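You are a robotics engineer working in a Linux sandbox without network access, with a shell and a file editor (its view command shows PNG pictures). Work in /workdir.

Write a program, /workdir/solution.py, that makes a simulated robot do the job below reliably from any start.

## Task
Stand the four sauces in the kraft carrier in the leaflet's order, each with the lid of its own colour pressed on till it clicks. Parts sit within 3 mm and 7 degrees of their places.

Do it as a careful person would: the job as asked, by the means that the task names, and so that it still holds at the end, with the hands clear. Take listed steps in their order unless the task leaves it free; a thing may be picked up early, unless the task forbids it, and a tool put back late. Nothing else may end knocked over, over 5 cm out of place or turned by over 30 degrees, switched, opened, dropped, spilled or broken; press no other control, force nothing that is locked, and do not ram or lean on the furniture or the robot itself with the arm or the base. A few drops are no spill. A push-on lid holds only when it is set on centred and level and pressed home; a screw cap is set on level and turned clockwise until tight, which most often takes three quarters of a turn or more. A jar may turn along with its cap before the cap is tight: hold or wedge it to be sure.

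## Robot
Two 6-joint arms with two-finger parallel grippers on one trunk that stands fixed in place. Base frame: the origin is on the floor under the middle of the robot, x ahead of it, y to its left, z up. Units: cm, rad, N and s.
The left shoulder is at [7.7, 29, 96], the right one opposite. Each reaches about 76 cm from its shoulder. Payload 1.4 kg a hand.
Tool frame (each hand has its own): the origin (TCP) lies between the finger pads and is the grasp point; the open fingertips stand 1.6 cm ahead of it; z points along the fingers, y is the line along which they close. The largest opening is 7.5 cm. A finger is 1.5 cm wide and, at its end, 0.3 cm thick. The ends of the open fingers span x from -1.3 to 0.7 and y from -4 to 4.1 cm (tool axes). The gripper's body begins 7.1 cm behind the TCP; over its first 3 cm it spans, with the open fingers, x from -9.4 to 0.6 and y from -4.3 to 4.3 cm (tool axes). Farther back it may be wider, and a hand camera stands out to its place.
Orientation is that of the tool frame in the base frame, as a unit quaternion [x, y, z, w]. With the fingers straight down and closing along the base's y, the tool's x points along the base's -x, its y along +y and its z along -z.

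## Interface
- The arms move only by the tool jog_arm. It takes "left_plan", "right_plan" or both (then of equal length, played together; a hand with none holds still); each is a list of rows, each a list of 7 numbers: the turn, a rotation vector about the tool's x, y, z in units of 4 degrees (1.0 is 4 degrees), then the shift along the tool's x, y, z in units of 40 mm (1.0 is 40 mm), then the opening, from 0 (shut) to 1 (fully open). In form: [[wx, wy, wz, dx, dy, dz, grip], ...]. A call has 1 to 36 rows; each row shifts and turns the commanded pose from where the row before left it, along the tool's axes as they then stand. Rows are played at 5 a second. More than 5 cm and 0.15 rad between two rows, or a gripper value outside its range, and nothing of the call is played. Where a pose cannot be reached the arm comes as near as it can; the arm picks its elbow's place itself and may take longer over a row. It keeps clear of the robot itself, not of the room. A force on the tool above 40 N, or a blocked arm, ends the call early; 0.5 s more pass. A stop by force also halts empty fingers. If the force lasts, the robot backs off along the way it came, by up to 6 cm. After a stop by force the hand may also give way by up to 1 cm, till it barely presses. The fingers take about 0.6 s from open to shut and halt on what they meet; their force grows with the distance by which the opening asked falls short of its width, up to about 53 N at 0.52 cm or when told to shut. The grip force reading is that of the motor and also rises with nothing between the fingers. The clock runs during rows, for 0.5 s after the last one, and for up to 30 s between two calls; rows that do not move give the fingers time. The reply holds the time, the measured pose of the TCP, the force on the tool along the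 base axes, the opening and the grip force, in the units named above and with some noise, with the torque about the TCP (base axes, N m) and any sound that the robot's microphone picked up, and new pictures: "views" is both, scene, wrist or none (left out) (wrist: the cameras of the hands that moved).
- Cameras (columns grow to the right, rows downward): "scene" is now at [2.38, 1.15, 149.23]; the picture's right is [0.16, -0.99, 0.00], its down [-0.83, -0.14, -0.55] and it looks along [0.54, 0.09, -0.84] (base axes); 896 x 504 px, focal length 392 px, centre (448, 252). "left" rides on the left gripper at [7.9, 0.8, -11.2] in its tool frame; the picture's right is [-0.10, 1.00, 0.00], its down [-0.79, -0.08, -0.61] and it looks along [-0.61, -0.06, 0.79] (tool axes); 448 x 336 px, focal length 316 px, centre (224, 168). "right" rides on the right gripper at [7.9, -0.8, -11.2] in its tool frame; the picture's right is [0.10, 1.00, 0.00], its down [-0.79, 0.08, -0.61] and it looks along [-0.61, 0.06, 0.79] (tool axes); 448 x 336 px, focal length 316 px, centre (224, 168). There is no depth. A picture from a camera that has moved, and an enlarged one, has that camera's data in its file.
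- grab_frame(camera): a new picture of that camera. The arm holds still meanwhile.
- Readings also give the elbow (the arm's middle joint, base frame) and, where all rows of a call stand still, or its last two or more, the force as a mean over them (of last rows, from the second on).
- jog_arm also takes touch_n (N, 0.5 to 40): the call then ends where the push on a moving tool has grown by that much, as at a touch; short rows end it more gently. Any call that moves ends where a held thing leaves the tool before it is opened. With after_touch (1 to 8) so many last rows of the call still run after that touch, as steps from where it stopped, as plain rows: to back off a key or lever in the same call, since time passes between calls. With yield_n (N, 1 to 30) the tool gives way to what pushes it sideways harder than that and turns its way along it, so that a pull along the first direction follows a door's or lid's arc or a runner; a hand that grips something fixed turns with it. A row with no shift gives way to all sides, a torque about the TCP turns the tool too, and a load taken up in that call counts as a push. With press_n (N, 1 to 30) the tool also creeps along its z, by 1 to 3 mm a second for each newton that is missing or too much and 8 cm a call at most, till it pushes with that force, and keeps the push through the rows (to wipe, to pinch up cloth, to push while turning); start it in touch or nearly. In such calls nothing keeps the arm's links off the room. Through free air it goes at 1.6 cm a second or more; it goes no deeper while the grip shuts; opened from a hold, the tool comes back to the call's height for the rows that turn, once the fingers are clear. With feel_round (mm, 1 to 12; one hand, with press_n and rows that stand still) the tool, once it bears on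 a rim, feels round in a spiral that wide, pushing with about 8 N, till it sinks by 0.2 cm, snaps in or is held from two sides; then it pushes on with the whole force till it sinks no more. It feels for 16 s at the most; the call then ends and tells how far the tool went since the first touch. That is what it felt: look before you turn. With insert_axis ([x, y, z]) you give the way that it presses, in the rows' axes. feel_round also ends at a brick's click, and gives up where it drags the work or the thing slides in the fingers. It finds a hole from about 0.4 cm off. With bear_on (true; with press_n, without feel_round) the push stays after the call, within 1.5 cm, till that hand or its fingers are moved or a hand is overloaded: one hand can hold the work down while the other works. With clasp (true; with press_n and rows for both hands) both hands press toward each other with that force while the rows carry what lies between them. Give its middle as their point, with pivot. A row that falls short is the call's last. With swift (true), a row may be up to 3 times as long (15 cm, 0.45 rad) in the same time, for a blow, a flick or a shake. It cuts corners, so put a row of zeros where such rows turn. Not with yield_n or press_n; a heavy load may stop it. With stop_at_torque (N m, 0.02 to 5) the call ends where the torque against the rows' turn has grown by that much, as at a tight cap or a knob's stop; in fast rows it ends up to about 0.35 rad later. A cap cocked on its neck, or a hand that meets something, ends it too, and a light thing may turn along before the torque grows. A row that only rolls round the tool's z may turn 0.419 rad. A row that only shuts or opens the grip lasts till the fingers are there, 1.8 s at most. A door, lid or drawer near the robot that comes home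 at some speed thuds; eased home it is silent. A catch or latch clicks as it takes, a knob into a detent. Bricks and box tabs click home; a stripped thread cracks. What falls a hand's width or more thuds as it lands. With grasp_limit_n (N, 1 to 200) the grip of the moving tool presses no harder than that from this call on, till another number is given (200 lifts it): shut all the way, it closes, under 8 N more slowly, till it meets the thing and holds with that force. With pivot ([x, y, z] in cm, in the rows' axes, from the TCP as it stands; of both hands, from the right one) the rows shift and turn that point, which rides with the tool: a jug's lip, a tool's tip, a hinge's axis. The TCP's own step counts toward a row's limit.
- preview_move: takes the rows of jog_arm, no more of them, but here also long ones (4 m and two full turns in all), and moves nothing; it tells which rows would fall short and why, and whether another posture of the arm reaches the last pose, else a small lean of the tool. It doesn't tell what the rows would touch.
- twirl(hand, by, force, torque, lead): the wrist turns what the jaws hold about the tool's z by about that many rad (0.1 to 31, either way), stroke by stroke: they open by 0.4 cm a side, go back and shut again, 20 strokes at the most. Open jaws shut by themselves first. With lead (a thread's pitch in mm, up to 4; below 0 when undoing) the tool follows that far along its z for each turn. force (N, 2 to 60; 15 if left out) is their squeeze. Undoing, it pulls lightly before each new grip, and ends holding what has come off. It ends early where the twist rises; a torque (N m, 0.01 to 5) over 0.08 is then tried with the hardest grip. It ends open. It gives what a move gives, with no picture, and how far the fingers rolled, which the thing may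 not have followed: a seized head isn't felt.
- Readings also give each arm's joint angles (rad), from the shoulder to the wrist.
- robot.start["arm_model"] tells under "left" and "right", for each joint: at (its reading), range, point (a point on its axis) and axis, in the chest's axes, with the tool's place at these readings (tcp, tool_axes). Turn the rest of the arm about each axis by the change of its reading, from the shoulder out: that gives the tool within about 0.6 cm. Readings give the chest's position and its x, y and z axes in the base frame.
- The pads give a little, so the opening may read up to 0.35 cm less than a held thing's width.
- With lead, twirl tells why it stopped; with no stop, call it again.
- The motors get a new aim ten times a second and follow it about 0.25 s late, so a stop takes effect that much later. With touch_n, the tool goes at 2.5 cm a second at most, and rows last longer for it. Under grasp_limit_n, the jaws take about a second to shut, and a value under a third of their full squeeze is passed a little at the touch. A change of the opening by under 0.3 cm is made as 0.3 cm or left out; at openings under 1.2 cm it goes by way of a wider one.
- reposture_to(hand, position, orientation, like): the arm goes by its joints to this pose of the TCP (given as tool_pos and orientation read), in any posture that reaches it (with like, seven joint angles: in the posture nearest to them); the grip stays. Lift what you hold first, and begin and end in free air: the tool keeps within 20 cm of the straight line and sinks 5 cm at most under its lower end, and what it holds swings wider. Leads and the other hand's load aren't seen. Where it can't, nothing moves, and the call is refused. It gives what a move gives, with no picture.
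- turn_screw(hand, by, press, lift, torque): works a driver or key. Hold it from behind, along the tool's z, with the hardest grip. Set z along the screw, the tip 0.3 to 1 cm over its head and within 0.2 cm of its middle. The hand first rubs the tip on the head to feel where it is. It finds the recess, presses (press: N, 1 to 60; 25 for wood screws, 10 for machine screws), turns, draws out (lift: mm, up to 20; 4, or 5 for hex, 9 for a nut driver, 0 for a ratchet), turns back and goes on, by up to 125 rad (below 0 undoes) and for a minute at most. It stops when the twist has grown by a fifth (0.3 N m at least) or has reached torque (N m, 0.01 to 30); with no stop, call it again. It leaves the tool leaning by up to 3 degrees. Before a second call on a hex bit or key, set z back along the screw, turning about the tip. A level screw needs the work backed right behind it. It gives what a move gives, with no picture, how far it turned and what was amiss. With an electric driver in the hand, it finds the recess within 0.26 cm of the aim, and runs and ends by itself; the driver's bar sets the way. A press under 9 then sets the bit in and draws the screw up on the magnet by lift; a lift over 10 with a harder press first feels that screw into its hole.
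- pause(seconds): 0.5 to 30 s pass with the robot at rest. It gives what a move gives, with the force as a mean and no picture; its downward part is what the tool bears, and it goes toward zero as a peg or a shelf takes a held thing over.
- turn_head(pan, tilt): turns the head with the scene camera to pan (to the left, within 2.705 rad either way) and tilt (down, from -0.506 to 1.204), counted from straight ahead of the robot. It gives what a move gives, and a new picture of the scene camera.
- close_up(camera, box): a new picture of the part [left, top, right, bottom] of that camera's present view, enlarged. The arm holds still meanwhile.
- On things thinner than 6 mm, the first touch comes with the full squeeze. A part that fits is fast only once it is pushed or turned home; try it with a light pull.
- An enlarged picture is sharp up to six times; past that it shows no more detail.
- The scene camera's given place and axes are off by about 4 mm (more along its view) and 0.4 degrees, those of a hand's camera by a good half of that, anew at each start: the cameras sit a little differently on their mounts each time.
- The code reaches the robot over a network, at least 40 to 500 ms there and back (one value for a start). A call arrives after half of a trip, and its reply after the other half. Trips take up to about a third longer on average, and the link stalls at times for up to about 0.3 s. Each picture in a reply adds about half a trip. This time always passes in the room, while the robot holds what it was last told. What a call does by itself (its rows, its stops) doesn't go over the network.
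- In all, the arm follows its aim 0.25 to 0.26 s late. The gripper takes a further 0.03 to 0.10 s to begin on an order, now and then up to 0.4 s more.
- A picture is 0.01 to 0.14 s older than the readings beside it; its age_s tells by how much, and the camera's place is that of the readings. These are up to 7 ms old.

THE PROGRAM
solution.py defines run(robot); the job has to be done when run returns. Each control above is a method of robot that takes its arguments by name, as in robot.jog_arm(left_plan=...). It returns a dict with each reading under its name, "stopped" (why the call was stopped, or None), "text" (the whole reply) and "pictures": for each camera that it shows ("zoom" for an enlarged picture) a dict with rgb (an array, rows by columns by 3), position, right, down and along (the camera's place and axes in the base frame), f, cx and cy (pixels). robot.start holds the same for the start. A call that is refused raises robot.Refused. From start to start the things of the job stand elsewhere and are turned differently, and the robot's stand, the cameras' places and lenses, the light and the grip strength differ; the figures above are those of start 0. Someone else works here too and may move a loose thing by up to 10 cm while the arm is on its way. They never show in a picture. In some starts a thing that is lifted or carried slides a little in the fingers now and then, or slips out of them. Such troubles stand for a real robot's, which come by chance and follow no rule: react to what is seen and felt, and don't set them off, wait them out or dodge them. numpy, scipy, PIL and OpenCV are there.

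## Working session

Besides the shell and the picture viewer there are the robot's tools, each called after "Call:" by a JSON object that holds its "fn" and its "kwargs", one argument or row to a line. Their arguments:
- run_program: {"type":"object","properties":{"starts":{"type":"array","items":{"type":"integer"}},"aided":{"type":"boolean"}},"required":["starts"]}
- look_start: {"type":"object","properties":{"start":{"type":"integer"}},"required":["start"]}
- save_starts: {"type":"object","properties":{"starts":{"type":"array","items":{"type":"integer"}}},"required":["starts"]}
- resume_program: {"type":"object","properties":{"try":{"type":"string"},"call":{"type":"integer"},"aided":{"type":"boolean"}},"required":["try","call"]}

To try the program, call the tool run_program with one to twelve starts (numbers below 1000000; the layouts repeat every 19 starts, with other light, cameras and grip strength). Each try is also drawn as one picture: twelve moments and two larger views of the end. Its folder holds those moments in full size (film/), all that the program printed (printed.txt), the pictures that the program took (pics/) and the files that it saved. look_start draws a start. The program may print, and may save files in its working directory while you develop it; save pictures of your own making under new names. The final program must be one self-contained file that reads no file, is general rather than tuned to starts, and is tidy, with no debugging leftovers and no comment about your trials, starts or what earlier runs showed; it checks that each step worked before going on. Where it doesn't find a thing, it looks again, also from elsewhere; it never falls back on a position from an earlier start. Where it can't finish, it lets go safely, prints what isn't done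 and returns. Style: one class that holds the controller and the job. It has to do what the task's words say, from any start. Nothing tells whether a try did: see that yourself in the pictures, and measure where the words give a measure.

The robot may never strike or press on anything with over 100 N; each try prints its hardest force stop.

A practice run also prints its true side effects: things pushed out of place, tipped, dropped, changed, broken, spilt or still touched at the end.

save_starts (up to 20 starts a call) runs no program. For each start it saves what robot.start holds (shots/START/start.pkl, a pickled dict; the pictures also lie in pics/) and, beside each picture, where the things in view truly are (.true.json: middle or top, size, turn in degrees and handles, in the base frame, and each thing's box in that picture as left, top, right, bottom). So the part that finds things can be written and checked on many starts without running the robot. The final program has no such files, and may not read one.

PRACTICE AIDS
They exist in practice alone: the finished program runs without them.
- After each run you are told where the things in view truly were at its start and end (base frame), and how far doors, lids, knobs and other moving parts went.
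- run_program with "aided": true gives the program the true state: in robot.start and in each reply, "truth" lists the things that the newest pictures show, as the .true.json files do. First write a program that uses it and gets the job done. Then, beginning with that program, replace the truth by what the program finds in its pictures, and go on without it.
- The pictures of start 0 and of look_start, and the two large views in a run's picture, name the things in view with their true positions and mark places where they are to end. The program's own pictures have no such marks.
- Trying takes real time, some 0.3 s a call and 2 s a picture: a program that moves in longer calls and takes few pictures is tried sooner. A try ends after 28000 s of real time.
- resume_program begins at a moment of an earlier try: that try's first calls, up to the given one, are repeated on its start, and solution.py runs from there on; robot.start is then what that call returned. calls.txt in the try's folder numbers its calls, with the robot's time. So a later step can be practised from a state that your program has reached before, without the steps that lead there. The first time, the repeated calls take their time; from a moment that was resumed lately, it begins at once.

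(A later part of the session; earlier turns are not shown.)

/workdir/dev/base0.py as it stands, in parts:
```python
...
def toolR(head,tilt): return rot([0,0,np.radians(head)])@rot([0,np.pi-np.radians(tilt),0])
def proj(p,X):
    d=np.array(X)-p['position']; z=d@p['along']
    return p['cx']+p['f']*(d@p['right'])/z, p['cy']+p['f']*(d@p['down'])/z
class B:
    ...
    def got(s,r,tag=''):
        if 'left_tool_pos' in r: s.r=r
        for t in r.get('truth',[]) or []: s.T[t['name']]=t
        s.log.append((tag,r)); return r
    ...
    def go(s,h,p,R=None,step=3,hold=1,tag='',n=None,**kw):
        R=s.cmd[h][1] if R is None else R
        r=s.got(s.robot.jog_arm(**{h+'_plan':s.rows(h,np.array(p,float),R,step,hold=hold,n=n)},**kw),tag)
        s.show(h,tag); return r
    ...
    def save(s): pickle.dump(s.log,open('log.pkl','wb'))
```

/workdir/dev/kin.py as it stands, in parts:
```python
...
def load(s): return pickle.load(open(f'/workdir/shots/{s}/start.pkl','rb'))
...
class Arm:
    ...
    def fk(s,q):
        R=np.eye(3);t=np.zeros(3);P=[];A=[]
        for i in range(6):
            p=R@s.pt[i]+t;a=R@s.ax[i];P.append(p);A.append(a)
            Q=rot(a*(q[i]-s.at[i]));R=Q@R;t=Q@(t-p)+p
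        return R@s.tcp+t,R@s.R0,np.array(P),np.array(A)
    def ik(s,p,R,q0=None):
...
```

```bash
cd /workdir/runs/004_start6; ls . pics; head -45 printed.txt | cut -c1-150 | grep -v '^right\|^chest'; python3 -c "
from PIL import Image
import glob
fs=sorted(glob.glob('pics/*_left.png'))[1:]
W=Image.new('RGB',(448*2,336*2))
for k,f in enumerate(fs[:4]): W.paste(Image.open(f),((k%2)*448,(k//2)*336))
W.save('/workdir/pics/a.png')
fs=sorted(glob.glob('pics/*_zoom.png'))
W=Image.new('RGB',(896+448,504*2))
W.paste(Image.open(fs[0]),(0,0));W.paste(Image.open(fs[2]),(0,504));W.paste(Image.open(fs[1]),(896,0))
W.save('/workdir/pics/b.png')
"
```

```text
.:
calls.txt
film
film.png
log.pkl
pics
printed.txt
solution.py

pics:
000_left.json
000_left.png
000_right.json
000_right.png
000_scene.json
000_scene.png
049_left.json
049_left.png
049_scene.json
049_scene.png
050_left.json
050_left.png
050_scene.json
050_scene.png
051_left.json
051_left.png
051_scene.json
051_scene.png
052_zoom.json
052_zoom.png
053_zoom.json
053_zoom.png
054_left.json
054_left.png
054_scene.json
054_scene.png
055_zoom.json
055_zoom.png
over       t=3.0 cmd [40.8 14.  92.1] err [-0.02  0.26  0.21] rot [-0.27 -1.23 -0.54] F [-8.6, 4.5, -2.7] w 7.5 0.1 
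time: 3.0
left_tool_pos: [40.78, 14.26, 92.31]
left_orientation: [0.221, 0.975, 0.0, 0.011]
left_ft_force: [-8.6, 4.5, -2.7]
left_moment: [-0.03, -0.06, -0.05]
left_grip_width: 7.5
left_gripper_force: 0.1
left_joint angles: [0.429, 0.599, 0.0, 1.267, 1.255, 1.576, -0.016]
left_elbow: [21.39, 23.01, 117.78]
left joints allow a turn about the tool's z of: [2.094, -2.094]
head pan, tilt: [-0.058, 1.03]
zero       t=4.0 cmd [40.8 14.  92.1] err [-0.04  0.25  0.21] rot [-0.25 -1.12 -0.41] F [-7.8, 4.5, -3.0] w 7.5 0.1 
zero       t=5.0 cmd [40.8 14.  92.1] err [-0.04  0.24  0.22] rot [-0.25 -1.12 -0.41] F [-7.7, 5.1, -2.4] w 7.5 0.0 
zero       t=6.0 cmd [40.8 14.  92.1] err [-0.03  0.23  0.22] rot [-0.27 -1.23 -0.43] F [-7.8, 4.0, -2.6] w 7.5 0.1 
ax0 0.1    t=7.1 cmd [40.9 14.  92.1] err [-0.08  0.21  0.35] rot [-0.3  -1.34 -0.43] F [-9.1, 4.5, -1.8] w 7.5 0.1 
ax0 0.1    t=8.1 cmd [41.  14.  92.1] err [-0.05  0.16  0.33] rot [-0.27 -1.23 -0.43] F [-7.7, 4.0, -2.4] w 7.5 0.0 
ax0 0.1    t=9.1 cmd [41.1 14.  92.1] err [-0.14  0.17  0.34] rot [-0.27 -1.23 -0.43] F [-8.0, 4.0, -2.4] w 7.5 0.0 
ax0 0.1    t=10.1 cmd [41.2 14.  92.1] err [-0.02  0.11  0.35] rot [-0.3  -1.34 -0.29] F [-8.7, 4.4, -3.0] w 7.5 0.0 
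ax0 0.1    t=11.2 cmd [41.3 14.  92.1] err [-0.13  0.1   0.36] rot [-0.27 -1.23 -0.29] F [-9.0, 4.8, -3.2] w 7.5 0.2 
ax0 -0.1   t=12.2 cmd [41.2 14.  92.1] err [-0.02  0.09  0.36] rot [-0.27 -1.23 -0.29] F [-9.0, 3.4, -3.0] w 7.5 0.1 
ax0 -0.1   t=13.2 cmd [41.1 14.  92.1] err [0.06 0.07 0.39] rot [-0.3  -1.34 -0.43] F [-4.9, 2.8, -1.0] w 7.5 0.1 
ax0 -0.1   t=14.2 cmd [41.  14.  92.1] err [0.18 0.07 0.4 ] rot [-0.3  -1.34 -0.43] F [-3.7, 1.2, -0.8] w 7.5 0.0 
ax0 -0.1   t=15.2 cmd [40.9 14.  92.1] err [0.28 0.06 0.4 ] rot [-0.3  -1.34 -0.43] F [-0.5, 0.2, -0.1] w 7.5 0.1 
ax0 -0.1   t=16.2 cmd [40.8 14.  92.1] err [0.38 0.05 0.4 ] rot [-0.3  -1.34 -0.43] F [-0.3, 1.0, 0.0] w 7.5 0.1 
ax0 -0.1   t=17.2 cmd [40.7 14.  92.1] err [0.48 0.04 0.4 ] rot [-0.32 -1.46 -0.43] F [1.1, 0.2, 1.2] w 7.5 0.1 
ax0 -0.1   t=18.3 cmd [40.6 14.  92.1] err [0.58 0.04 0.39] rot [-0.32 -1.46 -0.43] F [2.9, -1.5, 2.4] w 7.5 0.0 
ax1 0.1    t=19.3 cmd [40.6 14.1 92.1] err [0.53 0.   0.34] rot [-0.27 -1.23 -0.29] F [3.4, -0.4, 1.6] w 7.5 0.0 
ax1 0.1    t=20.3 cmd [40.6 14.2 92.1] err [ 0.51 -0.11  0.32] rot [-0.27 -1.23 -0.29] F [4.1, -1.5, 2.4] w 7.5 0.2 
ax1 0.1    t=21.3 cmd [40.6 14.3 92.1] err [ 0.37 -0.05  0.16] rot [-0.06 -0.81 -0.18] F [3.7, -1.5, 2.7] w 7.5 0.1 
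ax1 0.1    t=22.4 cmd [40.6 14.4 92.1] err [ 0.37 -0.13  0.15] rot [-0.04 -0.7  -0.18] F [4.4, -1.6, 2.7] w 7.5 0.0 
ax1 0.1    t=23.4 cmd [40.6 14.5 92.1] err [ 0.32 -0.15  0.07] rot [ 0.1  -0.61 -0.18] F [4.2, -1.8, 1.7] w 7.5 0.1 
ax1 -0.1   t=24.4 cmd [40.6 14.4 92.1] err [ 0.29 -0.08  0.07] rot [ 0.1  -0.61 -0.18] F [3.8, -1.2, 2.0] w 7.5 0.1 
ax1 -0.1   t=25.4 cmd [40.6 14.3 92.1] err [ 0.23 -0.04  0.07] rot [ 0.1  -0.61 -0.29] F [2.2, -0.9, 0.2] w 7.5 0.1 
ax1 -0.1   t=26.5 cmd [40.6 14.2 92.1] err [0.21 0.04 0.06] rot [ 0.12 -0.5  -0.29] F [0.1, -0.7, -0.4] w 7.5 0.0 
```

View /workdir/pics/a.png

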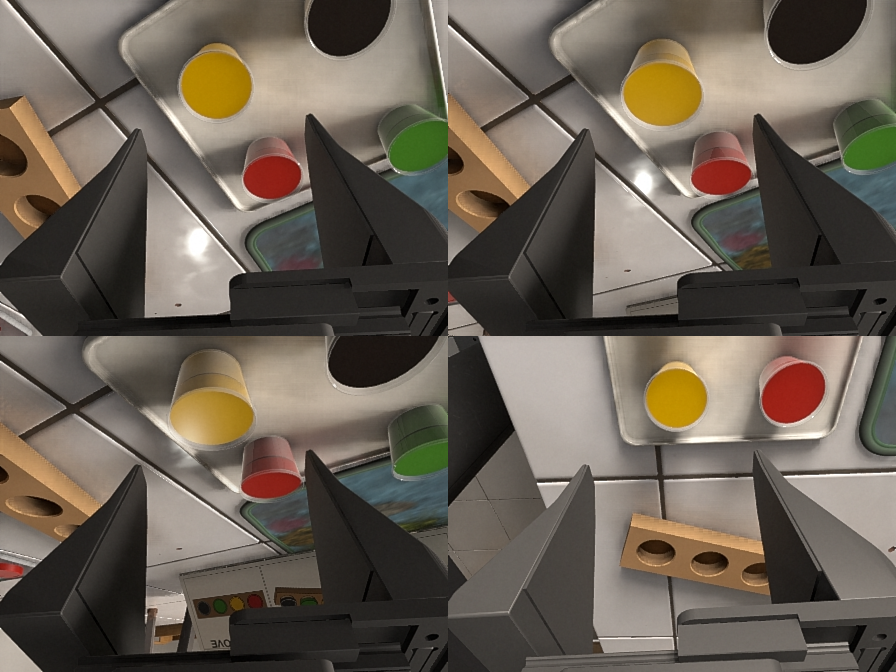

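View /workdir/pics/b.png

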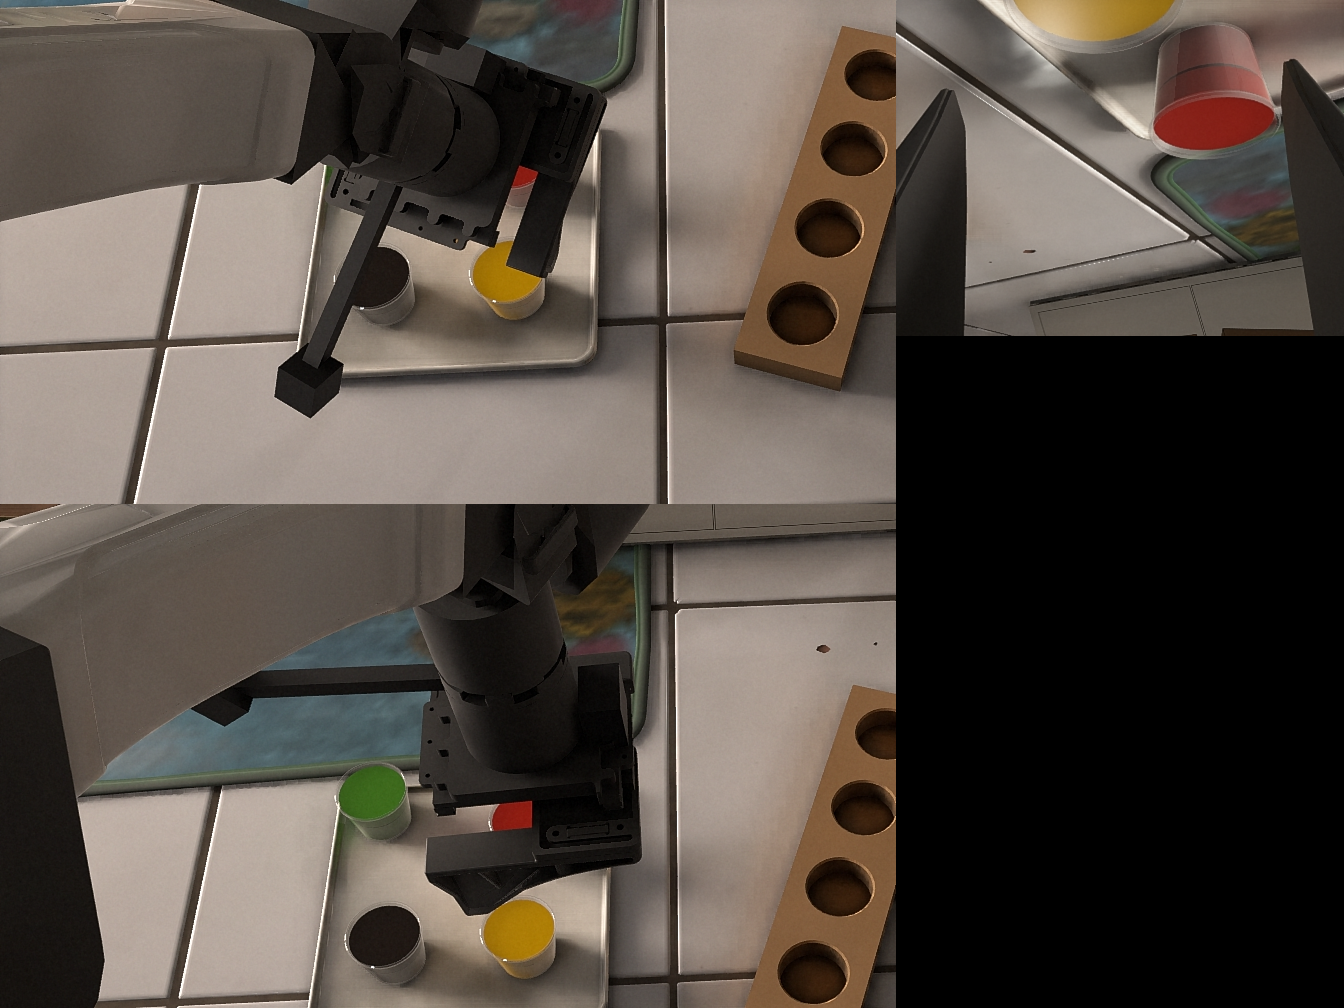

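```bash
cd /workdir/dev; cat > e2.py <<'E'
def zoom(b,h,X,half=75):
    r=b.r; p=r['pictures'][h]; u,v=proj(p,X)
    u=np.clip(u,half*4/3,448-half*4/3); v=np.clip(v,half,336-half)
    b.got(b.robot.close_up(camera=h,box=[int(u-half*4/3),int(v-half),int(u+half*4/3),int(v+half)]),'zoom')
def run(robot):
    b=B(robot)
    car=b.T['kraft cup carrier']; cc=np.array(car['centre'])
    h='left'
    c=np.array(b.T['red chilli sauce portion']['centre'])
    b.go(h,c+[0,0,14],toolR(-25,0),tag='over')
    for tilt in (0,25):
        b.go(h,c+[0,0,6],toolR(-25,tilt),tag=f'cup{tilt}',views='wrist'); zoom(b,h,c+[0,0,1])
    b.go(h,c+[0,0,12],toolR(-25,0),tag='over')
    for h,sg in(('left',-1),('right',1)):
        for (dx,dy,z,hd,tilt) in[(-6,2,12,45,0),(-6,2,8,45,0),(-6,2,8,45,15),(-6,2,8,45,30),(-6,2,8,15,15),(-6,2,8,75,15),(-6,2,8,45,15),(0,0,8,45,15),(-10,0,8,45,15),(-6,2,16,45,15)]:
            b.go(h,cc+[dx,dy,z],toolR(sg*hd,tilt),tag=f'car',views='wrist',hold=2)
        b.go(h,[30,-sg*38,98],toolR(0,0),tag='park')
    c=np.array(b.T['red sauce lid']['centre'])
    b.go(h,c+[-3,0,12],toolR(0,10),tag='over')
    for tilt in (5,25):
        b.go(h,c+[0,0,5],toolR(0,tilt),tag=f'lid{tilt}',views='wrist'); zoom(b,h,c)
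    c=np.array(b.T['black sauce lid']['centre'])
    b.go(h,c+[0,0,5],toolR(0,15),tag=f'lidk',views='wrist'); zoom(b,h,c)
    b.go(h,c+[0,0,15],toolR(0,15),tag=f'up')
    for g in (0.66,0.3,0):
        b.g[h]=g; b.go(h,c+[0,0,15],hold=4,tag='g',views='wrist')
    b.save()
E
cat base0.py e2.py > ../solution.py
```

```text
(no output)
```

Call:
{"fn": "run_program", "kwargs": {
  "starts": [6],
  "aided": true
}}

```text
start 6: the program ran to its end; ended at 74 s after 39 calls; force stops 0; side effects: none; picture: runs/005_start6/film.png
truly, at the start (base frame, cm): kraft cup carrier middle [46.6, -6.6, 77.0], turned 161.0 degrees; red chilli sauce portion middle [48.8, 14.0, 78.1], turned -90.0 degrees; yellow mustard sauce portion middle [40.8, 14.0, 78.1], turned -90.0 degrees; green herb sauce portion middle [51.3, 23.9, 78.1], turned 102.0 degrees; black soy sauce portion middle [40.8, 22.0, 78.1], turned -90.0 degrees; red sauce lid middle [55.3, -31.9, 76.9], turned -99.0 degrees; yellow sauce lid middle [46.2, -38.6, 76.9], turned -99.0 degrees; green sauce lid middle [54.1, -39.8, 76.9], turned -99.0 degrees; black sauce lid middle [47.4, -30.7, 76.9], turned -99.0 degrees; scalloped lunch box right front flap middle [32.2, -68.7, 89.9], turned to 82.6 degrees (shut 0.0, open 90.0); scalloped lunch box front wall middle [41.3, -65.2, 91.3], turned to 71.9 degrees (shut 0.0, open 90.0); scalloped lunch box right wall middle [31.5, -72.9, 84.5], turned to 69.4 degrees (shut 0.0, open 90.0); scalloped lunch box left front flap middle [50.6, -67.9, 90.0], turned to 82.5 degrees (shut 0.0, open 90.0); white cup tray middle [44.8, 18.0, 76.4], turned -90.0 degrees; grey lid tray middle [50.7, -35.3, 76.4], turned -99.0 degrees; scalloped lunch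 box left wall middle [51.8, -72.1, 84.5], turned to 69.0 degrees (shut 0.0, open 90.0)
truly, at the end (base frame, cm): kraft cup carrier middle [46.6, -6.6, 77.0], turned 161.0 degrees; red chilli sauce portion middle [48.8, 14.0, 78.1], turned -90.0 degrees; yellow mustard sauce portion middle [40.8, 14.0, 78.1], turned -90.0 degrees; green herb sauce portion middle [51.3, 23.9, 78.1], turned 102.0 degrees; black soy sauce portion middle [40.8, 22.0, 78.1], turned -90.0 degrees; red sauce lid middle [55.3, -31.9, 76.9], turned -99.0 degrees; yellow sauce lid middle [46.2, -38.6, 76.9], turned -99.0 degrees; green sauce lid middle [54.1, -39.8, 76.9], turned -99.0 degrees; black sauce lid middle [47.4, -30.7, 76.9], turned -99.0 degrees; grey lid tray middle [50.7, -35.3, 76.4], turned -99.0 degrees; scalloped lunch box front wall middle [41.3, -65.2, 91.3], turned to 71.9 degrees (shut 0.0, open 90.0); rubber stamp middle [65.5, -59.5, 79.9], turned -82.0 degrees; white cup tray middle [44.8, 18.0, 76.4], turned -90.0 degrees; scalloped lunch box right front flap middle [32.2, -68.7, 89.9], turned to 82.6 degrees (shut 0.0, open 90.0); scalloped lunch box middle [41.5, -70.3, 82.0], turned -178.0 degrees; scalloped lunch box left wall middle [51.8, -72.1, 84.5], turned to 69.0 degrees (shut 0.0, open 90.0)
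truly, parts that move: scalloped lunch box right front flap turns from 0 (shut) to 90 (open) degrees: 82.6 at the start, 82.6 to 82.6 on the way, 82.6 at the end; scalloped lunch box front wall turns from 0 (shut) to 90 (open) degrees: 71.9 at the start, 71.9 to 71.9 on the way, 71.9 at the end; scalloped lunch box right wall turns from 0 (shut) to 90 (open) degrees: 69.4 at the start, 69.4 to 69.4 on the way, 69.4 at the end; scalloped lunch box left front flap turns from 0 (shut) to 90 (open) degrees: 82.5 at the start, 82.5 to 82.5 on the way, 82.5 at the end; scalloped lunch box left wall turns from 0 (shut) to 90 (open) degrees: 69 at the start, 69 to 69 on the way, 69 at the end
, -6.9, 0.0] w 7.5 0.0 
car        t=28.9 cmd [40.6 -4.6 93. ] err [ 0.25  4.97 -1.06] rot [0.32 0.48 5.63] F [-2.2, -0.3, -3.1] w 7.5 0.0 
park       t=32.8 cmd [30. 38. 98.] err [-3.36  3.71 -0.35] rot [-0.11 -0.57  5.84] F [-2.8, -2.9, -3.3] w 7.5 0.0 
car        t=37.2 cmd [40.6 -4.6 89. ] err [-0.21  0.14  0.6 ] rot [ 1.5  -0.62 -0.18] F [-7.8, -7.3, -1.6] w 7.5 0.2 
car        t=38.7 cmd [40.6 -4.6 85. ] err [-0.06  0.33  1.24] rot [ 1.45 -0.51 -0.18] F [0.5, -0.3, 3.2] w 7.5 0.1 
car        t=40.4 cmd [40.6 -4.6 85. ] err [-0.32  0.04 -0.89] rot [-1.77  1.11 -0.45] F [6.1, 4.8, -0.2] w 7.5 0.0 
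car        t=42.0 cmd [40.6 -4.6 85. ] err [-0.28 -0.03 -1.12] rot [-1.57  1.73 -0.67] F [6.4, 6.7, -0.6] w 7.5 0.1 
car        t=44.3 cmd [40.6 -4.6 85. ] err [ 0.01 -0.06  0.62] rot [ 1.3  -0.84  0.69] F [-6.3, -6.2, -0.1] w 7.5 0.0 
car        t=47.6 cmd [40.6 -4.6 85. ] err [ 0.17 -0.27  0.6 ] rot [ 0.2  -1.1  -1.21] F [-6.8, -4.0, -0.3] w 7.5 0.0 
car        t=49.9 cmd [40.6 -4.6 85. ] err [0.01 0.1  0.67] rot [0.8  0.23 0.83] F [-0.2, 0.5, 1.9] w 7.5 0.0 
car        t=51.5 cmd [46.6 -6.6 85. ] err [-0.11  0.01  0.74] rot [ 0.46 -1.21 -0.54] F [-9.5, -4.1, -1.3] w 7.5 0.0 
car        t=53.4 cmd [36.6 -6.6 85. ] err [-0.02 -0.19 -0.9 ] rot [-0.4   2.    0.64] F [6.1, 3.7, -0.1] w 7.5 0.1 
car        t=55.3 cmd [40.6 -4.6 93. ] err [-0.11  0.19  0.55] rot [ 1.49 -0.71  0.48] F [-6.1, -4.9, -1.9] w 7.5 0.1 
park       t=58.7 cmd [ 30. -38.  98.] err [-0.09  0.51 -0.99] rot [ 1.15  0.69 -0.69] F [-0.6, 0.9, -3.8] w 7.5 0.1 
over       t=61.5 cmd [ 52.3 -31.9  88.9] err [-0.25 -0.18  0.71] rot [ 0.65 -0.78  0.4 ] F [-12.0, 0.4, -2.5] w 7.5 0.1 
lid5       t=63.2 cmd [ 55.3 -31.9  81.9] err [0.47 0.02 0.81] rot [ 0.66 -1.31  0.72] F [-4.2, -0.3, 0.6] w 7.5 0.0 
lid25      t=65.1 cmd [ 55.3 -31.9  81.9] err [-0.8   0.32 -1.64] rot [-0.22  3.1   1.01] F [9.0, 0.1, -2.2] w 7.5 0.1 
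lidk       t=66.7 cmd [ 47.4 -30.7  81.9] err [ 0.67 -0.09 -1.05] rot [0.42 0.18 0.29] F [7.8, -1.6, -2.3] w 7.5 0.1 
up         t=68.5 cmd [ 47.4 -30.7  91.9] err [-0.13  0.03 -1.65] rot [0.44 1.33 0.17] F [0.0, 0.0, -3.3] w 7.5 0.0 
g          t=70.4 cmd [ 47.4 -30.7  91.9] err [-0.36  0.05 -1.6 ] rot [0.44 1.9  0.17] F [-1.7, -0.5, -3.8] w 4.99 0.0 
g          t=72.3 cmd [ 47.4 -30.7  91.9] err [-0.33  0.06 -1.56] rot [0.44 1.79 0.17] F [0.0, -0.3, -2.9] w 2.29 0.0 
g          t=74.1 cmd [ 47.4 -30.7  91.9] err [-0.3   0.09 -1.52] rot [0.44 1.79 0.17] F [1.3, 0.0, -2.4] w 0.0 45.0
```

```bash
cd /workdir/runs/005_start6; head -16 printed.txt | cut -c1-170; python3 - <<'E'
import pickle
L=pickle.load(open('log.pkl','rb'))
std={'stopped','text','truth','pictures','time','chest position','chest axes','head pan, tilt'}
for i,(t,r) in enumerate(L[:20]):
    ex={k:v for k,v in r.items() if k not in std and not k.startswith(('left_','right_'))}
    print(i,t,r.get('left_joint angles'),ex)
from PIL import Image
ims=[r['pictures'][k]['rgb'] for t,r in L for k in r.get('pictures',{})]
print(len(ims))
W=Image.new('RGB',(448*4,336*3))
for k,i in enumerate([0,1,2,3,4,6,7,24,25,27,29,30]): W.paste(Image.fromarray(ims[i]),((k%4)*448,(k//4)*336))
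W.save('/workdir/pics/a.png')
E
```

```text
over       t=3.0 cmd [48.8 14.  92.1] err [-0.91  1.82  0.66] rot [-0.2  -1.95  0.87] F [-12.3, 4.7, -3.6] w 7.5 0.1 
cup0       t=4.4 cmd [48.8 14.  84.1] err [-1.34  1.86  0.46] rot [0.5  0.12 1.1 ] F [5.7, -0.7, 2.2] w 7.5 0.1 
cup25      t=6.6 cmd [48.8 14.  84.1] err [-1.64  1.8  -0.94] rot [2.01 2.06 1.57] F [7.4, -3.3, -1.3] w 7.5 0.1 
over       t=9.0 cmd [48.8 14.  90.1] err [-1.07  1.45  0.87] rot [-1.3  -1.12  1.1 ] F [-11.5, 4.6, -2.9] w 7.5 0.1 
car        t=10.8 cmd [40.6 -4.6 89. ] err [0.61 4.73 0.96] rot [-2.2  -0.82  4.5 ] F [-9.4, 9.4, -3.1] w 7.5 0.0 
car        t=12.3 cmd [40.6 -4.6 85. ] err [ 0.12  5.06 -0.3 ] rot [-0.15  1.43  4.61] F [7.4, -6.0, 1.0] w 7.5 0.0 
car        t=14.0 cmd [40.6 -4.6 85. ] err [ 0.14  5.16 -0.83] rot [0.62 1.8  4.6 ] F [6.7, -7.0, -0.8] w 7.5 0.2 
car        t=15.7 cmd [40.6 -4.6 85. ] err [ 0.18  5.11 -0.96] rot [0.92 1.79 4.59] F [5.8, -5.7, -0.6] w 7.5 0.0 
car        t=17.9 cmd [40.6 -4.6 85. ] err [0.41 4.85 0.94] rot [-1.67 -0.6   4.14] F [-7.7, 6.4, -1.9] w 7.5 0.1 
car        t=21.2 cmd [40.6 -4.6 85. ] err [0.76 5.32 0.93] rot [-0.07 -1.86  6.63] F [-6.7, 5.3, -1.2] w 7.5 0.0 
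car        t=23.5 cmd [40.6 -4.6 85. ] err [0.33 4.86 0.96] rot [-1.35  0.09  3.86] F [0.9, -1.1, 1.5] w 7.5 0.2 
car        t=25.2 cmd [46.6 -6.6 85. ] err [0.48 5.15 1.08] rot [-1.91 -1.12  5.18] F [-12.0, 7.5, -1.7] w 7.5 0.1 
car        t=27.1 cmd [36.6 -6.6 85. ] err [ 0.32  4.87 -0.84] rot [0.7  1.89 4.38] F [7.5, -6.9, 0.0] w 7.5 0.0 
car        t=28.9 cmd [40.6 -4.6 93. ] err [ 0.25  4.97 -1.06] rot [0.32 0.48 5.63] F [-2.2, -0.3, -3.1] w 7.5 0.0 
park       t=32.8 cmd [30. 38. 98.] err [-3.36  3.71 -0.35] rot [-0.11 -0.57  5.84] F [-2.8, -2.9, -3.3] w 7.5 0.0 
car        t=37.2 cmd [40.6 -4.6 89. ] err [-0.21  0.14  0.6 ] rot [ 1.5  -0.62 -0.18] F [-7.8, -7.3, -1.6] w 7.5 0.2 
0 over [0.337, 0.922, 0.0, 0.691, 1.494, 1.578, -0.084] {'left hand out of reach, approached as far as the arm can': 'row 12 (row 12: joint 4 at its end (1 is at the shoulder); short by 2.0 cm and 0.017 rad)', "left joints allow a turn about the tool's z of": [1.92, -2.094]}
1 cup0 [0.339, 0.937, 0.0, 0.997, 1.213, 1.578, -0.079] {"left joints allow a turn about the tool's z of": [1.92, -2.094]}
2 zoom None {'2.24 times; it has an f, cx and cy of its own': ''}
3 cup25 [0.335, 0.557, 0.0, 1.723, 0.473, 1.557, -0.075] {"left joints allow a turn about the tool's z of": [1.92, -2.094]}
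4 zoom None {'2.24 times; it has an f, cx and cy of its own': ''}
5 over [0.339, 0.913, 0.0, 0.782, 1.421, 1.555, -0.079] {"left joints allow a turn about the tool's z of": [1.92, -2.094]}
6 car [0.696, 1.056, 0.0, 0.552, 1.497, 1.552, -0.01] {'left hand out of reach, approached as far as the arm can': 'row 6 (row 6: joint 4 at its end (1 is at the shoulder); short by 1.1 cm and 0.017 rad)', "left joints allow a turn about the tool's z of": [2.094, -2.094]}
7 car [0.698, 1.068, 0.0, 0.745, 1.344, 1.552, -0.007] {"left joints allow a turn about the tool's z of": [2.094, -2.094]}
8 car [0.698, 0.749, 0.0, 1.333, 0.827, 1.555, -0.003] {"left joints allow a turn about the tool's z of": [2.094, -2.094]}
9 car [0.7, 0.541, 0.0, 1.735, 0.374, 1.56, 0.0] {"left joints allow a turn about the tool's z of": [2.094, -2.094]}
10 car [0.698, 0.702, 0.0, 1.346, 0.84, 1.681, 0.497] {"left joints allow a turn about the tool's z of": [2.618, -1.571]}
11 car [0.698, 0.702, 0.0, 1.346, 0.84, 1.468, -0.487] {"left joints allow a turn about the tool's z of": [1.571, -2.618]}
12 car [0.698, 0.702, 0.0, 1.346, 0.819, 1.548, -0.016] {"left joints allow a turn about the tool's z of": [2.094, -2.094]}
13 car [0.649, 0.965, 0.0, 0.874, 1.005, 1.546, -0.04] {"left joints allow a turn about the tool's z of": [1.92, -2.094]}
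14 car [0.792, 0.702, 0.0, 1.417, 0.792, 1.576, 0.086] {"left joints allow a turn about the tool's z of": [2.094, -1.92]}
15 car [0.703, 0.691, 0.0, 1.122, 1.079, 1.574, 0.017] {"left joints allow a turn about the tool's z of": [2.094, -2.094]}
16 park [-0.456, 0.014, 0.0, 1.824, 1.293, 1.564, -0.354] {"left joints allow a turn about the tool's z of": [1.745, -2.618]}
17 car [-0.457, 0.014, 0.0, 1.822, 1.297, 1.564, -0.358] {"right joints allow a turn about the tool's z of": [2.269, -1.92]}
18 car [-0.457, 0.014, 0.0, 1.822, 1.297, 1.564, -0.358] {"right joints allow a turn about the tool's z of": [2.269, -1.92]}
19 car [-0.457, 0.014, 0.0, 1.82, 1.297, 1.564, -0.358] {"right joints allow a turn about the tool's z of": [2.269, -1.92]}
33
```

View /workdir/pics/a.png

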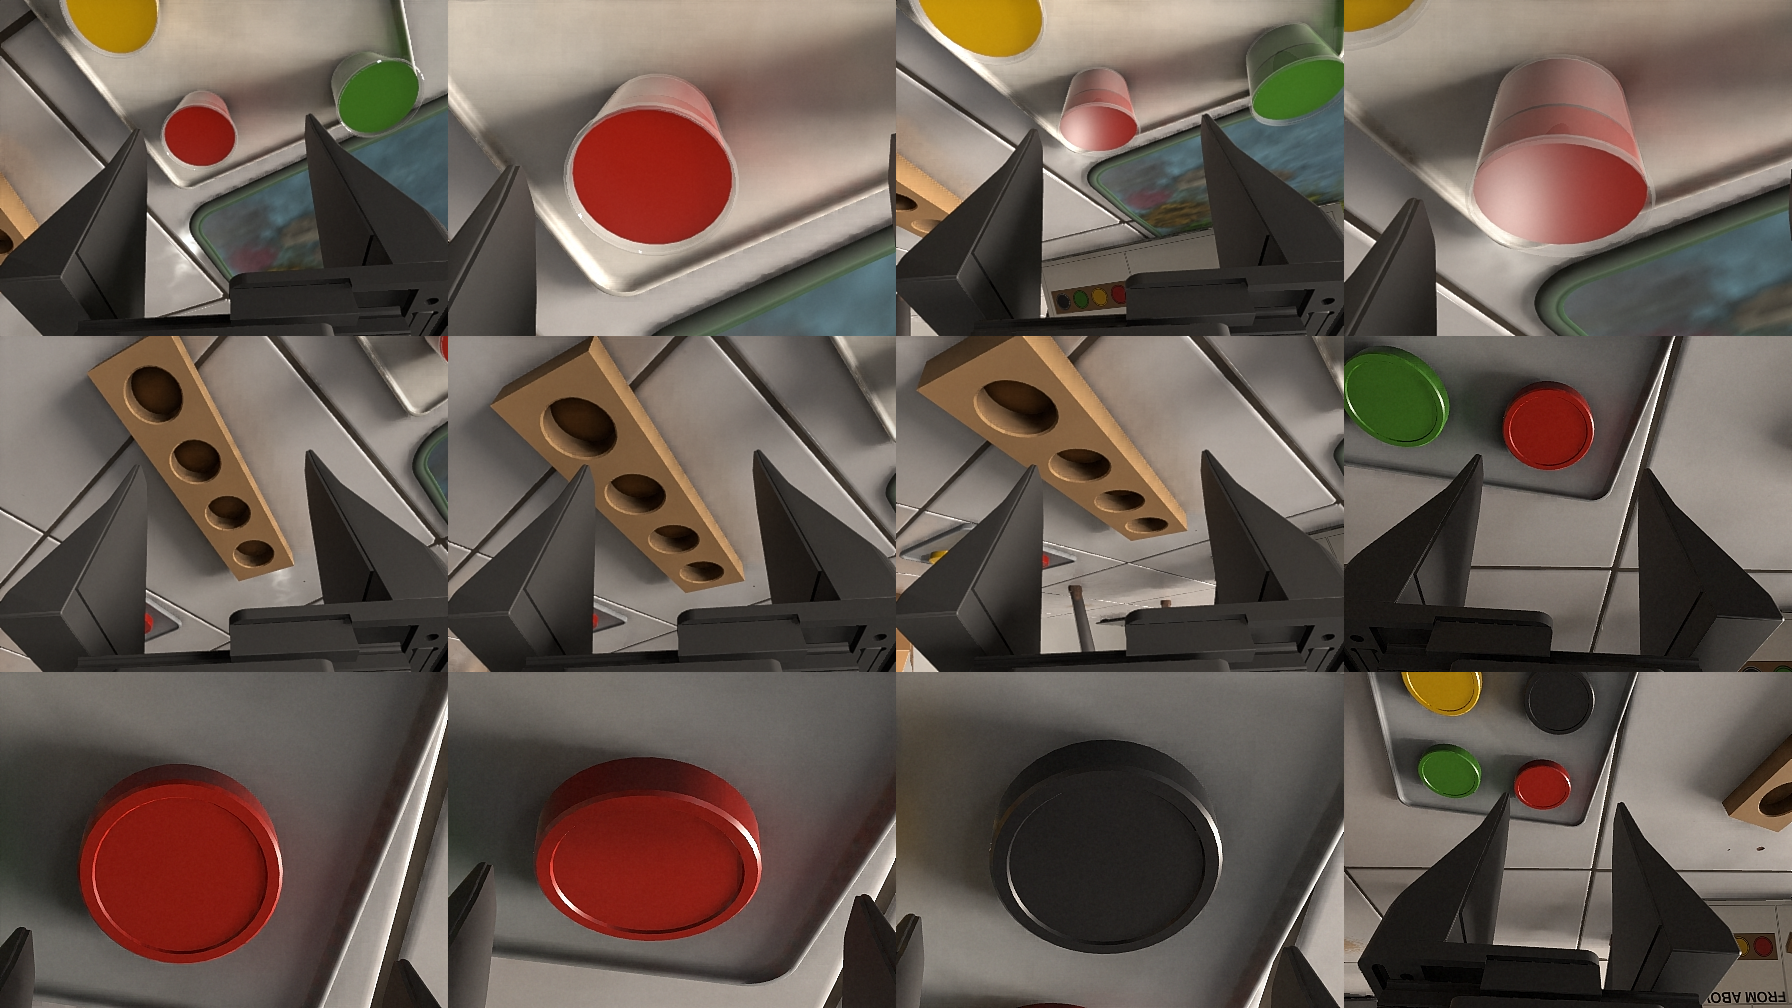

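```bash
cd /workdir/dev; cat > t2.py <<'E'
from kin import *
import re
np.set_printoptions(precision=1,suppress=True,linewidth=170)
d=load(6)
def ana(run,h,sel,cmds):
    L=pickle.load(open(f'/workdir/runs/{run}/log.pkl','rb'))
    L=[(t,r) for t,r in L if 'time' in r]
    a=Arm(d,h);E=[];T=[]
    for i,(p,R) in zip(sel,cmds):
        t,r=L[i]
        q=np.array(r[h+'_joint angles'])[[0,1,3,4,5,6]]
        x,Q,P,A=a.fk(q)
        qc,e=a.ik(np.array(p),R,q)
        J=np.vstack([np.cross(A,x-P).T/100,A.T])
        tau=J.T@np.r_[r[h+'_ft_force'],r[h+'_moment']]
        E.append(q-qc);T.append(tau)
        print(f'{t:9s}','fk-read mm',10*(x-r[h+'_tool_pos']),'q-qc mrad',1000*(q-qc),'tau*10',10*tau)
    E=np.array(E);T=np.array(T)
    for j in range(6): print(j,np.round(np.polyfit(E[:,j],T[:,j],1),3))
cc=np.array([46.6,-6.6,77]);tr=lambda a,b:toolR(np.radians(a),np.radians(b))
cm=[(cc+[dx,dy,z],tr(hd,t)) for (dx,dy,z,hd,t) in[(-6,2,12,45,0),(-6,2,8,45,0),(-6,2,8,45,15),(-6,2,8,45,30),(-6,2,8,15,15),(-6,2,8,75,15),(-6,2,8,45,15),(0,0,8,45,15),(-10,0,8,45,15),(-6,2,16,45,15)]]
cm+=[([30,-38,98],tr(0,0)),([52.3,-31.9,88.9],tr(0,10)),([55.3,-31.9,81.9],tr(0,5)),([55.3,-31.9,81.9],tr(0,25)),([47.4,-30.7,81.9],tr(0,15)),([47.4,-30.7,91.9],tr(0,15))]
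ana('005_start6','right',range(15,31),cm)
p=np.array([40.8,14,92.1]);cm=[(p.copy(),tr(-25,0))]*4
for ax in range(3):
    for dd in [.1]*5+[-.1]*7:
        p[ax]+=dd;cm.append((p.copy(),tr(-25,0)))
cm+=[([40.8,14,85.1],tr(-25,t)) for t in(0,15,30)]+[([40.8,14,90.1],tr(-90,0))]
sel=[0,3,4,5,6,7,8,12,15,18,20,27,32,39,40,41,42,43]
ana('004_start6','left',sel,[cm[i] for i in sel])
E
python3 t2.py
```

```text
car       fk-read mm [-0.3  0.3 -0.6] q-qc mrad [  0.7 -37.3  41.1 -27.3 -13.9   4. ] tau*10 [-4.8 12.7 28.6 24.3  1.3 -0.2]
car       fk-read mm [ 0.3 -0.  -0.1] q-qc mrad [  0.7 -26.4  -5.3  10.2 -13.9   4. ] tau*10 [ -2.3 -12.4  -6.4   1.7   0.   -0.2]
car       fk-read mm [-0.4  0.2 -0.7] q-qc mrad [ 11.   33.9 -18.   18.4  16.4  14.2] tau*10 [  0.2  -7.5 -24.2 -18.    0.4   0.2]
car       fk-read mm [-0.1  0.4 -0.2] q-qc mrad [  7.6  38.  -19.5  20.3  12.8  14.5] tau*10 [  6.1  -7.4 -29.7 -19.6  -2.    0.6]
car       fk-read mm [ 0.5  0.2 -0.1] q-qc mrad [ -5.7 -30.6  26.8 -24.1 -14.1 -14.4] tau*10 [-4.7  8.9 28.  20.6  1.4 -2.5]
car       fk-read mm [ 0.1  0.  -0.3] q-qc mrad [ -4.3 -23.3  15.4 -11.5  11.   13.6] tau*10 [ 2.7  8.6 25.3 18.5 -0.4  2.6]
car       fk-read mm [ 0.3 -0.3 -0. ] q-qc mrad [ -5.   -9.8 -11.3  16.5 -18.5 -13.7] tau*10 [ 2.9 -7.3 -4.7 -0.1 -1.6 -0.3]
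car       fk-read mm [-0.2 -0.3 -0.7] q-qc mrad [  2.6 -33.2  31.9 -20.1   7.5  11.3] tau*10 [ 5.  16.  33.8 24.9 -1.7  2.2]
car       fk-read mm [ 0.  -0.3 -0.1] q-qc mrad [-10.6  36.9 -18.6  15.7 -19.6 -18.7] tau*10 [ -1.9  -7.3 -23.9 -16.5   0.8  -1.6]
car       fk-read mm [ 0.2  0.  -0.1] q-qc mrad [ -1.  -26.1  20.9 -20.4 -16.6  -4.8] tau*10 [-1.1  8.7 24.1 18.5 -0.1  0.3]
park      fk-read mm [0.2 0.2 0. ] q-qc mrad [  6.    9.9  30.9 -23.3 -15.9  18. ] tau*10 [ 1.2  7.9  9.1 -0.6 -2.1  0.8]
over      fk-read mm [ 0.4  0.1 -0. ] q-qc mrad [ -7.  -29.   23.   -7.  -11.9 -12.7] tau*10 [ 0.3 18.3 36.  29.  -0.3 -0.7]
lid5      fk-read mm [0.3 0.5 0.2] q-qc mrad [ -1.4  -6.2 -22.5   5.4 -12.7 -12.6] tau*10 [-1.5  2.4  8.2 10.   0.4 -0.9]
lid25     fk-read mm [-0.1  0.4  0. ] q-qc mrad [  8.3  38.5 -10.8  25.8   1.6 -11.7] tau*10 [  3.1  -2.8 -23.7 -19.3  -1.   -1.2]
lidk      fk-read mm [0.7 0.4 0.1] q-qc mrad [ -3.8  45.3 -30.1 -12.9  -9.4  -7.5] tau*10 [ -5.1  -3.6 -23.8 -19.6   1.2  -1.4]
up        fk-read mm [-0.   0.3 -0.2] q-qc mrad [ -1.8  28.8  21.7 -25.3  -9.4  -4.5] tau*10 [ 0.8 12.2  7.9 -0.3 -0.6 -0.7]
0 [23.6  0. ]
1 [-17.2   0.3]
2 [85.5 -0. ]
3 [-61.5   0.1]
4 [-2.8 -0. ]
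5 [ 8.3 -0. ]
over      fk-read mm [ 0.1  0.2 -0.1] q-qc mrad [ -3.  -28.5  34.5 -26.7   5.2 -11.6] tau*10 [-1.6 12.7 29.8 21.7  0.8 -0.6]
zero      fk-read mm [0.2 0.4 0.3] q-qc mrad [ -3.  -28.5  32.5 -24.7   5.2  -9.6] tau*10 [-1.  11.8 27.  19.3  0.4 -0.7]
ax0 0.1   fk-read mm [0.6 0.2 0.2] q-qc mrad [ -2.  -31.6  32.1 -24.2   5.2  -8.6] tau*10 [-0.7  9.4 28.8 23.1  0.6 -0.7]
ax0 0.1   fk-read mm [0.3 0.2 0.2] q-qc mrad [ -1.  -28.7  28.8 -21.8   5.2  -7.6] tau*10 [-0.9 10.7 25.9 18.8  0.9 -1. ]
ax0 0.1   fk-read mm [ 0.7 -0.1  0.5] q-qc mrad [ -0.  -32.9  33.6 -24.4   5.2  -6.6] tau*10 [-0.9 11.  26.8 19.8  1.  -0.5]
ax0 0.1   fk-read mm [-0.2  0.4 -0.1] q-qc mrad [ -0.1 -28.   28.4 -21.    5.2  -5.7] tau*10 [-1.4 13.8 30.2 21.7  1.  -0.4]
ax0 0.1   fk-read mm [-0.1  0.   0.3] q-qc mrad [  1.9 -32.2  33.2 -22.7   5.2  -4.7] tau*10 [-2.4 14.7 31.8 22.7  0.9 -0.4]
ax0 -0.1  fk-read mm [0.5 0.1 0.3] q-qc mrad [ -2.  -15.3   3.9 -13.2   5.1  -8.6] tau*10 [ 0.5 -0.1  0.9  0.6  0.4 -0.4]
ax0 -0.1  fk-read mm [ 0.   0.4 -0.1] q-qc mrad [ -4.9  -3.2 -13.5  -6.    5.1  -9.6] tau*10 [  1.1 -10.4 -13.7  -7.4  -0.3  -0.4]
ax1 0.1   fk-read mm [-0.2 -0.1 -0.1] q-qc mrad [  0.5   2.2 -11.4  -2.5   5.2  -5.1] tau*10 [ -0.2 -11.1 -15.6  -8.3   0.3  -0.5]
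ax1 0.1   fk-read mm [ 0.4 -0.3  0.1] q-qc mrad [  2.8   5.9 -14.3  -2.3   5.2  -0.8] tau*10 [ -0.4  -7.7 -14.9 -10.    0.7   0. ]
ax1 -0.1  fk-read mm [-0.1  0.3 -0. ] q-qc mrad [ -7.2  -6.9   8.2  -7.9   5.2 -10.8] tau*10 [-5.5  2.4  4.4  3.   2.9 -1.4]
ax2 0.1   fk-read mm [ 0.2 -0.2 -0.1] q-qc mrad [ -5.2  -5.6  23.9 -18.8   5.2 -10.8] tau*10 [-3.3 11.6 21.2 13.3  2.1 -1. ]
ax2 -0.1  fk-read mm [0.5 0.3 0.3] q-qc mrad [ -5.2  -7.5  -2.8   4.6   5.2 -10.8] tau*10 [-4.  -2.9 -2.1  0.5  2.4 -0.9]
tilt0     fk-read mm [0.1 0.7 0.1] q-qc mrad [ -1.  -21.  -15.9  21.3   5.2  -2.5] tau*10 [-3.6 -7.3 -2.3  3.2  2.2 -0.5]
tilt15    fk-read mm [0.4 0.5 0. ] q-qc mrad [ -0.5  32.2 -23.4  29.3   8.5  -0.2] tau*10 [  0.9  -7.1 -20.6 -13.4   0.    0.1]
tilt30    fk-read mm [-0.3  0.1 -0.4] q-qc mrad [  2.2  28.5 -13.9  24.3  13.    1.9] tau*10 [  0.2  -6.  -22.9 -14.5   0.4   0.6]
side      fk-read mm [-0.1 -0.1 -0.1] q-qc mrad [ -6.6 -24.3  20.4 -18.7 -22.6  17.6] tau*10 [-5.4 10.1 28.2 20.1 -0.9  3.9]
0 [39.5 -0.1]
1 [-35.3  -0.1]
2 [92.5 -0. ]
3 [-64.7   0.2]
4 [5.4 0.1]
5 [15.4  0.1]
```

```bash
cd /workdir/dev; cat > vis0.py <<'E'
import numpy as np, cv2, json, pickle
from PIL import Image
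from scipy.spatial.transform import Rotation as Rot
from scipy.optimize import least_squares
from scipy.ndimage import map_coordinates, gaussian_filter1d
def rot(v): return Rot.from_rotvec(v).as_matrix()
def loadpic(path):
    p=json.load(open(path+'.json')); p['rgb']=np.array(Image.open(path+'.png').convert('RGB')); return p
class V:
    def __init__(s,p):
        s.rgb=p['rgb'];s.im=p['rgb'].astype(np.float32);s.pos=np.array(p['position'],float)
        s.R=Rot.from_matrix(np.array([p['right'],p['down'],p['along']]).T).as_matrix();s.f=p['f'];s.c=np.array([p['cx'],p['cy']])-0.5
    def proj(s,P):
        d=(P-s.pos)@s.R; return s.c+s.f*d[...,:2]/d[...,2:]
    def plane(s,uv,z):
        d=np.concatenate([(np.array(uv,float)-s.c)/s.f,np.ones(np.shape(uv)[:-1]+(1,))],-1)@s.R.T
        return s.pos+d*((z-s.pos[2])/d[...,2:])
def edges(v,uv,n,L,pol=None):
    t=np.arange(-L-2,L+2.01,0.5);T=np.c_[-n[:,1],n[:,0]];pr=0
    for o in(-1.5,0,1.5):
        g=(uv[:,None]+o*T[:,None]+t[None,:,None]*n[:,None]).astype(np.float32)
        pr=pr+cv2.remap(v.im,g[...,0],g[...,1],cv2.INTER_LINEAR)/3
    d=gaussian_filter1d(pr,1.5,axis=1,order=1)
    m=np.linalg.norm(d,axis=2) if pol is None else d@pol
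    k=np.argmax(m[:,4:-4],1)+4;i=np.arange(len(k))
    a,b,c=m[i,k-1],m[i,k],m[i,k+1]
    off=np.clip(0.5*(a-c)/np.minimum(a-2*b+c,-1e-6),-1,1)
    return t[k]+0.5*off,b
def fit(v,model,x,Ls,ok=None,prior=None,pol=None):
    x=np.array(x,float)
    for L in Ls:
        P,T=model(x);uv=v.proj(P);t=v.proj(P+0.01*T)-uv;t/=np.linalg.norm(t,axis=1)[:,None];n=np.c_[t[:,1],-t[:,0]]
        o,s=edges(v,uv,n,L,pol);e=uv+o[:,None]*n
        H,W=v.im.shape[:2];g=(uv[:,0]>3)&(uv[:,0]<W-4)&(uv[:,1]>3)&(uv[:,1]<H-4)&(s>0.8)
        if ok is not None:g&=ok(uv)
        f=lambda y:np.r_[np.sum((v.proj(model(y)[0])-e)*n,1)[g],prior(y) if prior else []]
        x=least_squares(f,x,loss='cauchy',f_scale=max(0.4,L/6),x_scale='jac').x
    r=f(x)[:g.sum()]
    return x,e[g],r
def circle(c,r,n=48):
    a=np.arange(n)*2*np.pi/n;return np.array(c)+r*np.c_[np.cos(a),np.sin(a),0*a],np.c_[-np.sin(a),np.cos(a),0*a]
def line(a,b,n):
    a,b=np.array(a,float),np.array(b,float);t=(np.arange(n)+.5)/n
    return a+t[:,None]*(b-a),np.tile((b-a)/np.linalg.norm(b-a),(n,1))
def cat(L): return np.vstack([l[0] for l in L]),np.vstack([l[1] for l in L])
def carrier(hx,r,W=3.3,Ln=12.75):
    C=[(-Ln,-W,0),(Ln,-W,0),(Ln,W,0),(-Ln,W,0)]
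    return cat([circle((x,0,0),r) for x in hx]+[line(C[k],C[(k+1)%4],(60,16)[k%2]) for k in range(4)])
def draw(v,P,e=None,k=2):
    im=cv2.resize(v.rgb,None,fx=k,fy=k,interpolation=cv2.INTER_CUBIC)
    for u in v.proj(P): cv2.circle(im,tuple(np.round((u+.5)*k-.5).astype(int)),1,(0,255,255),-1)
    if e is not None:
        for u in e: cv2.circle(im,tuple(np.round((u+.5)*k-.5).astype(int)),0,(255,0,255),-1)
    return im
E
cat > t3.py <<'E'
from vis0 import *
np.set_printoptions(precision=3,suppress=True,linewidth=170)
v=V(loadpic('/workdir/runs/003_start6/pics/003_zoom'))
h=v.plane([[505,98],[473,192],[438,296],[400,409]],78);print(h,np.diff(h,axis=0))
c=h.mean(0);yaw=np.arctan2(*(h[3]-h[0])[1::-1])
def model(x):
    P,T=carrier(x[4:8],x[8],W=x[9]);R=rot([0,0,x[3]]);return P@R.T+x[:3],T@R.T
x,e,r=fit(v,model,[*c,yaw,-9.3,-3.1,3.1,9.3,2.1,3.3],[10,6,3,2,2]);print(x,np.degrees(x[3]),np.median(abs(r)))
im=draw(v,model(x)[0],e,3)[450:1450,900:1800]
v2=V(loadpic('/workdir/runs/005_start6/pics/'+sorted(__import__('os').listdir('/workdir/runs/005_start6/pics'))[0][:-5]))
Image.fromarray(im).save('/workdir/pics/a.png')
E
python3 t3.py
```

```text
[[55.373 -9.924 78.   ]
 [49.541 -7.869 78.   ]
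 [43.652 -5.812 78.   ]
 [37.836 -3.783 78.   ]] [[-5.832  2.056  0.   ]
 [-5.889  2.056  0.   ]
 [-5.816  2.029  0.   ]]
[46.605 -6.848 78.038  2.805 -9.315 -3.123  3.078  9.28   2.166  3.306] 160.7305100622115 0.11057699901651494
```

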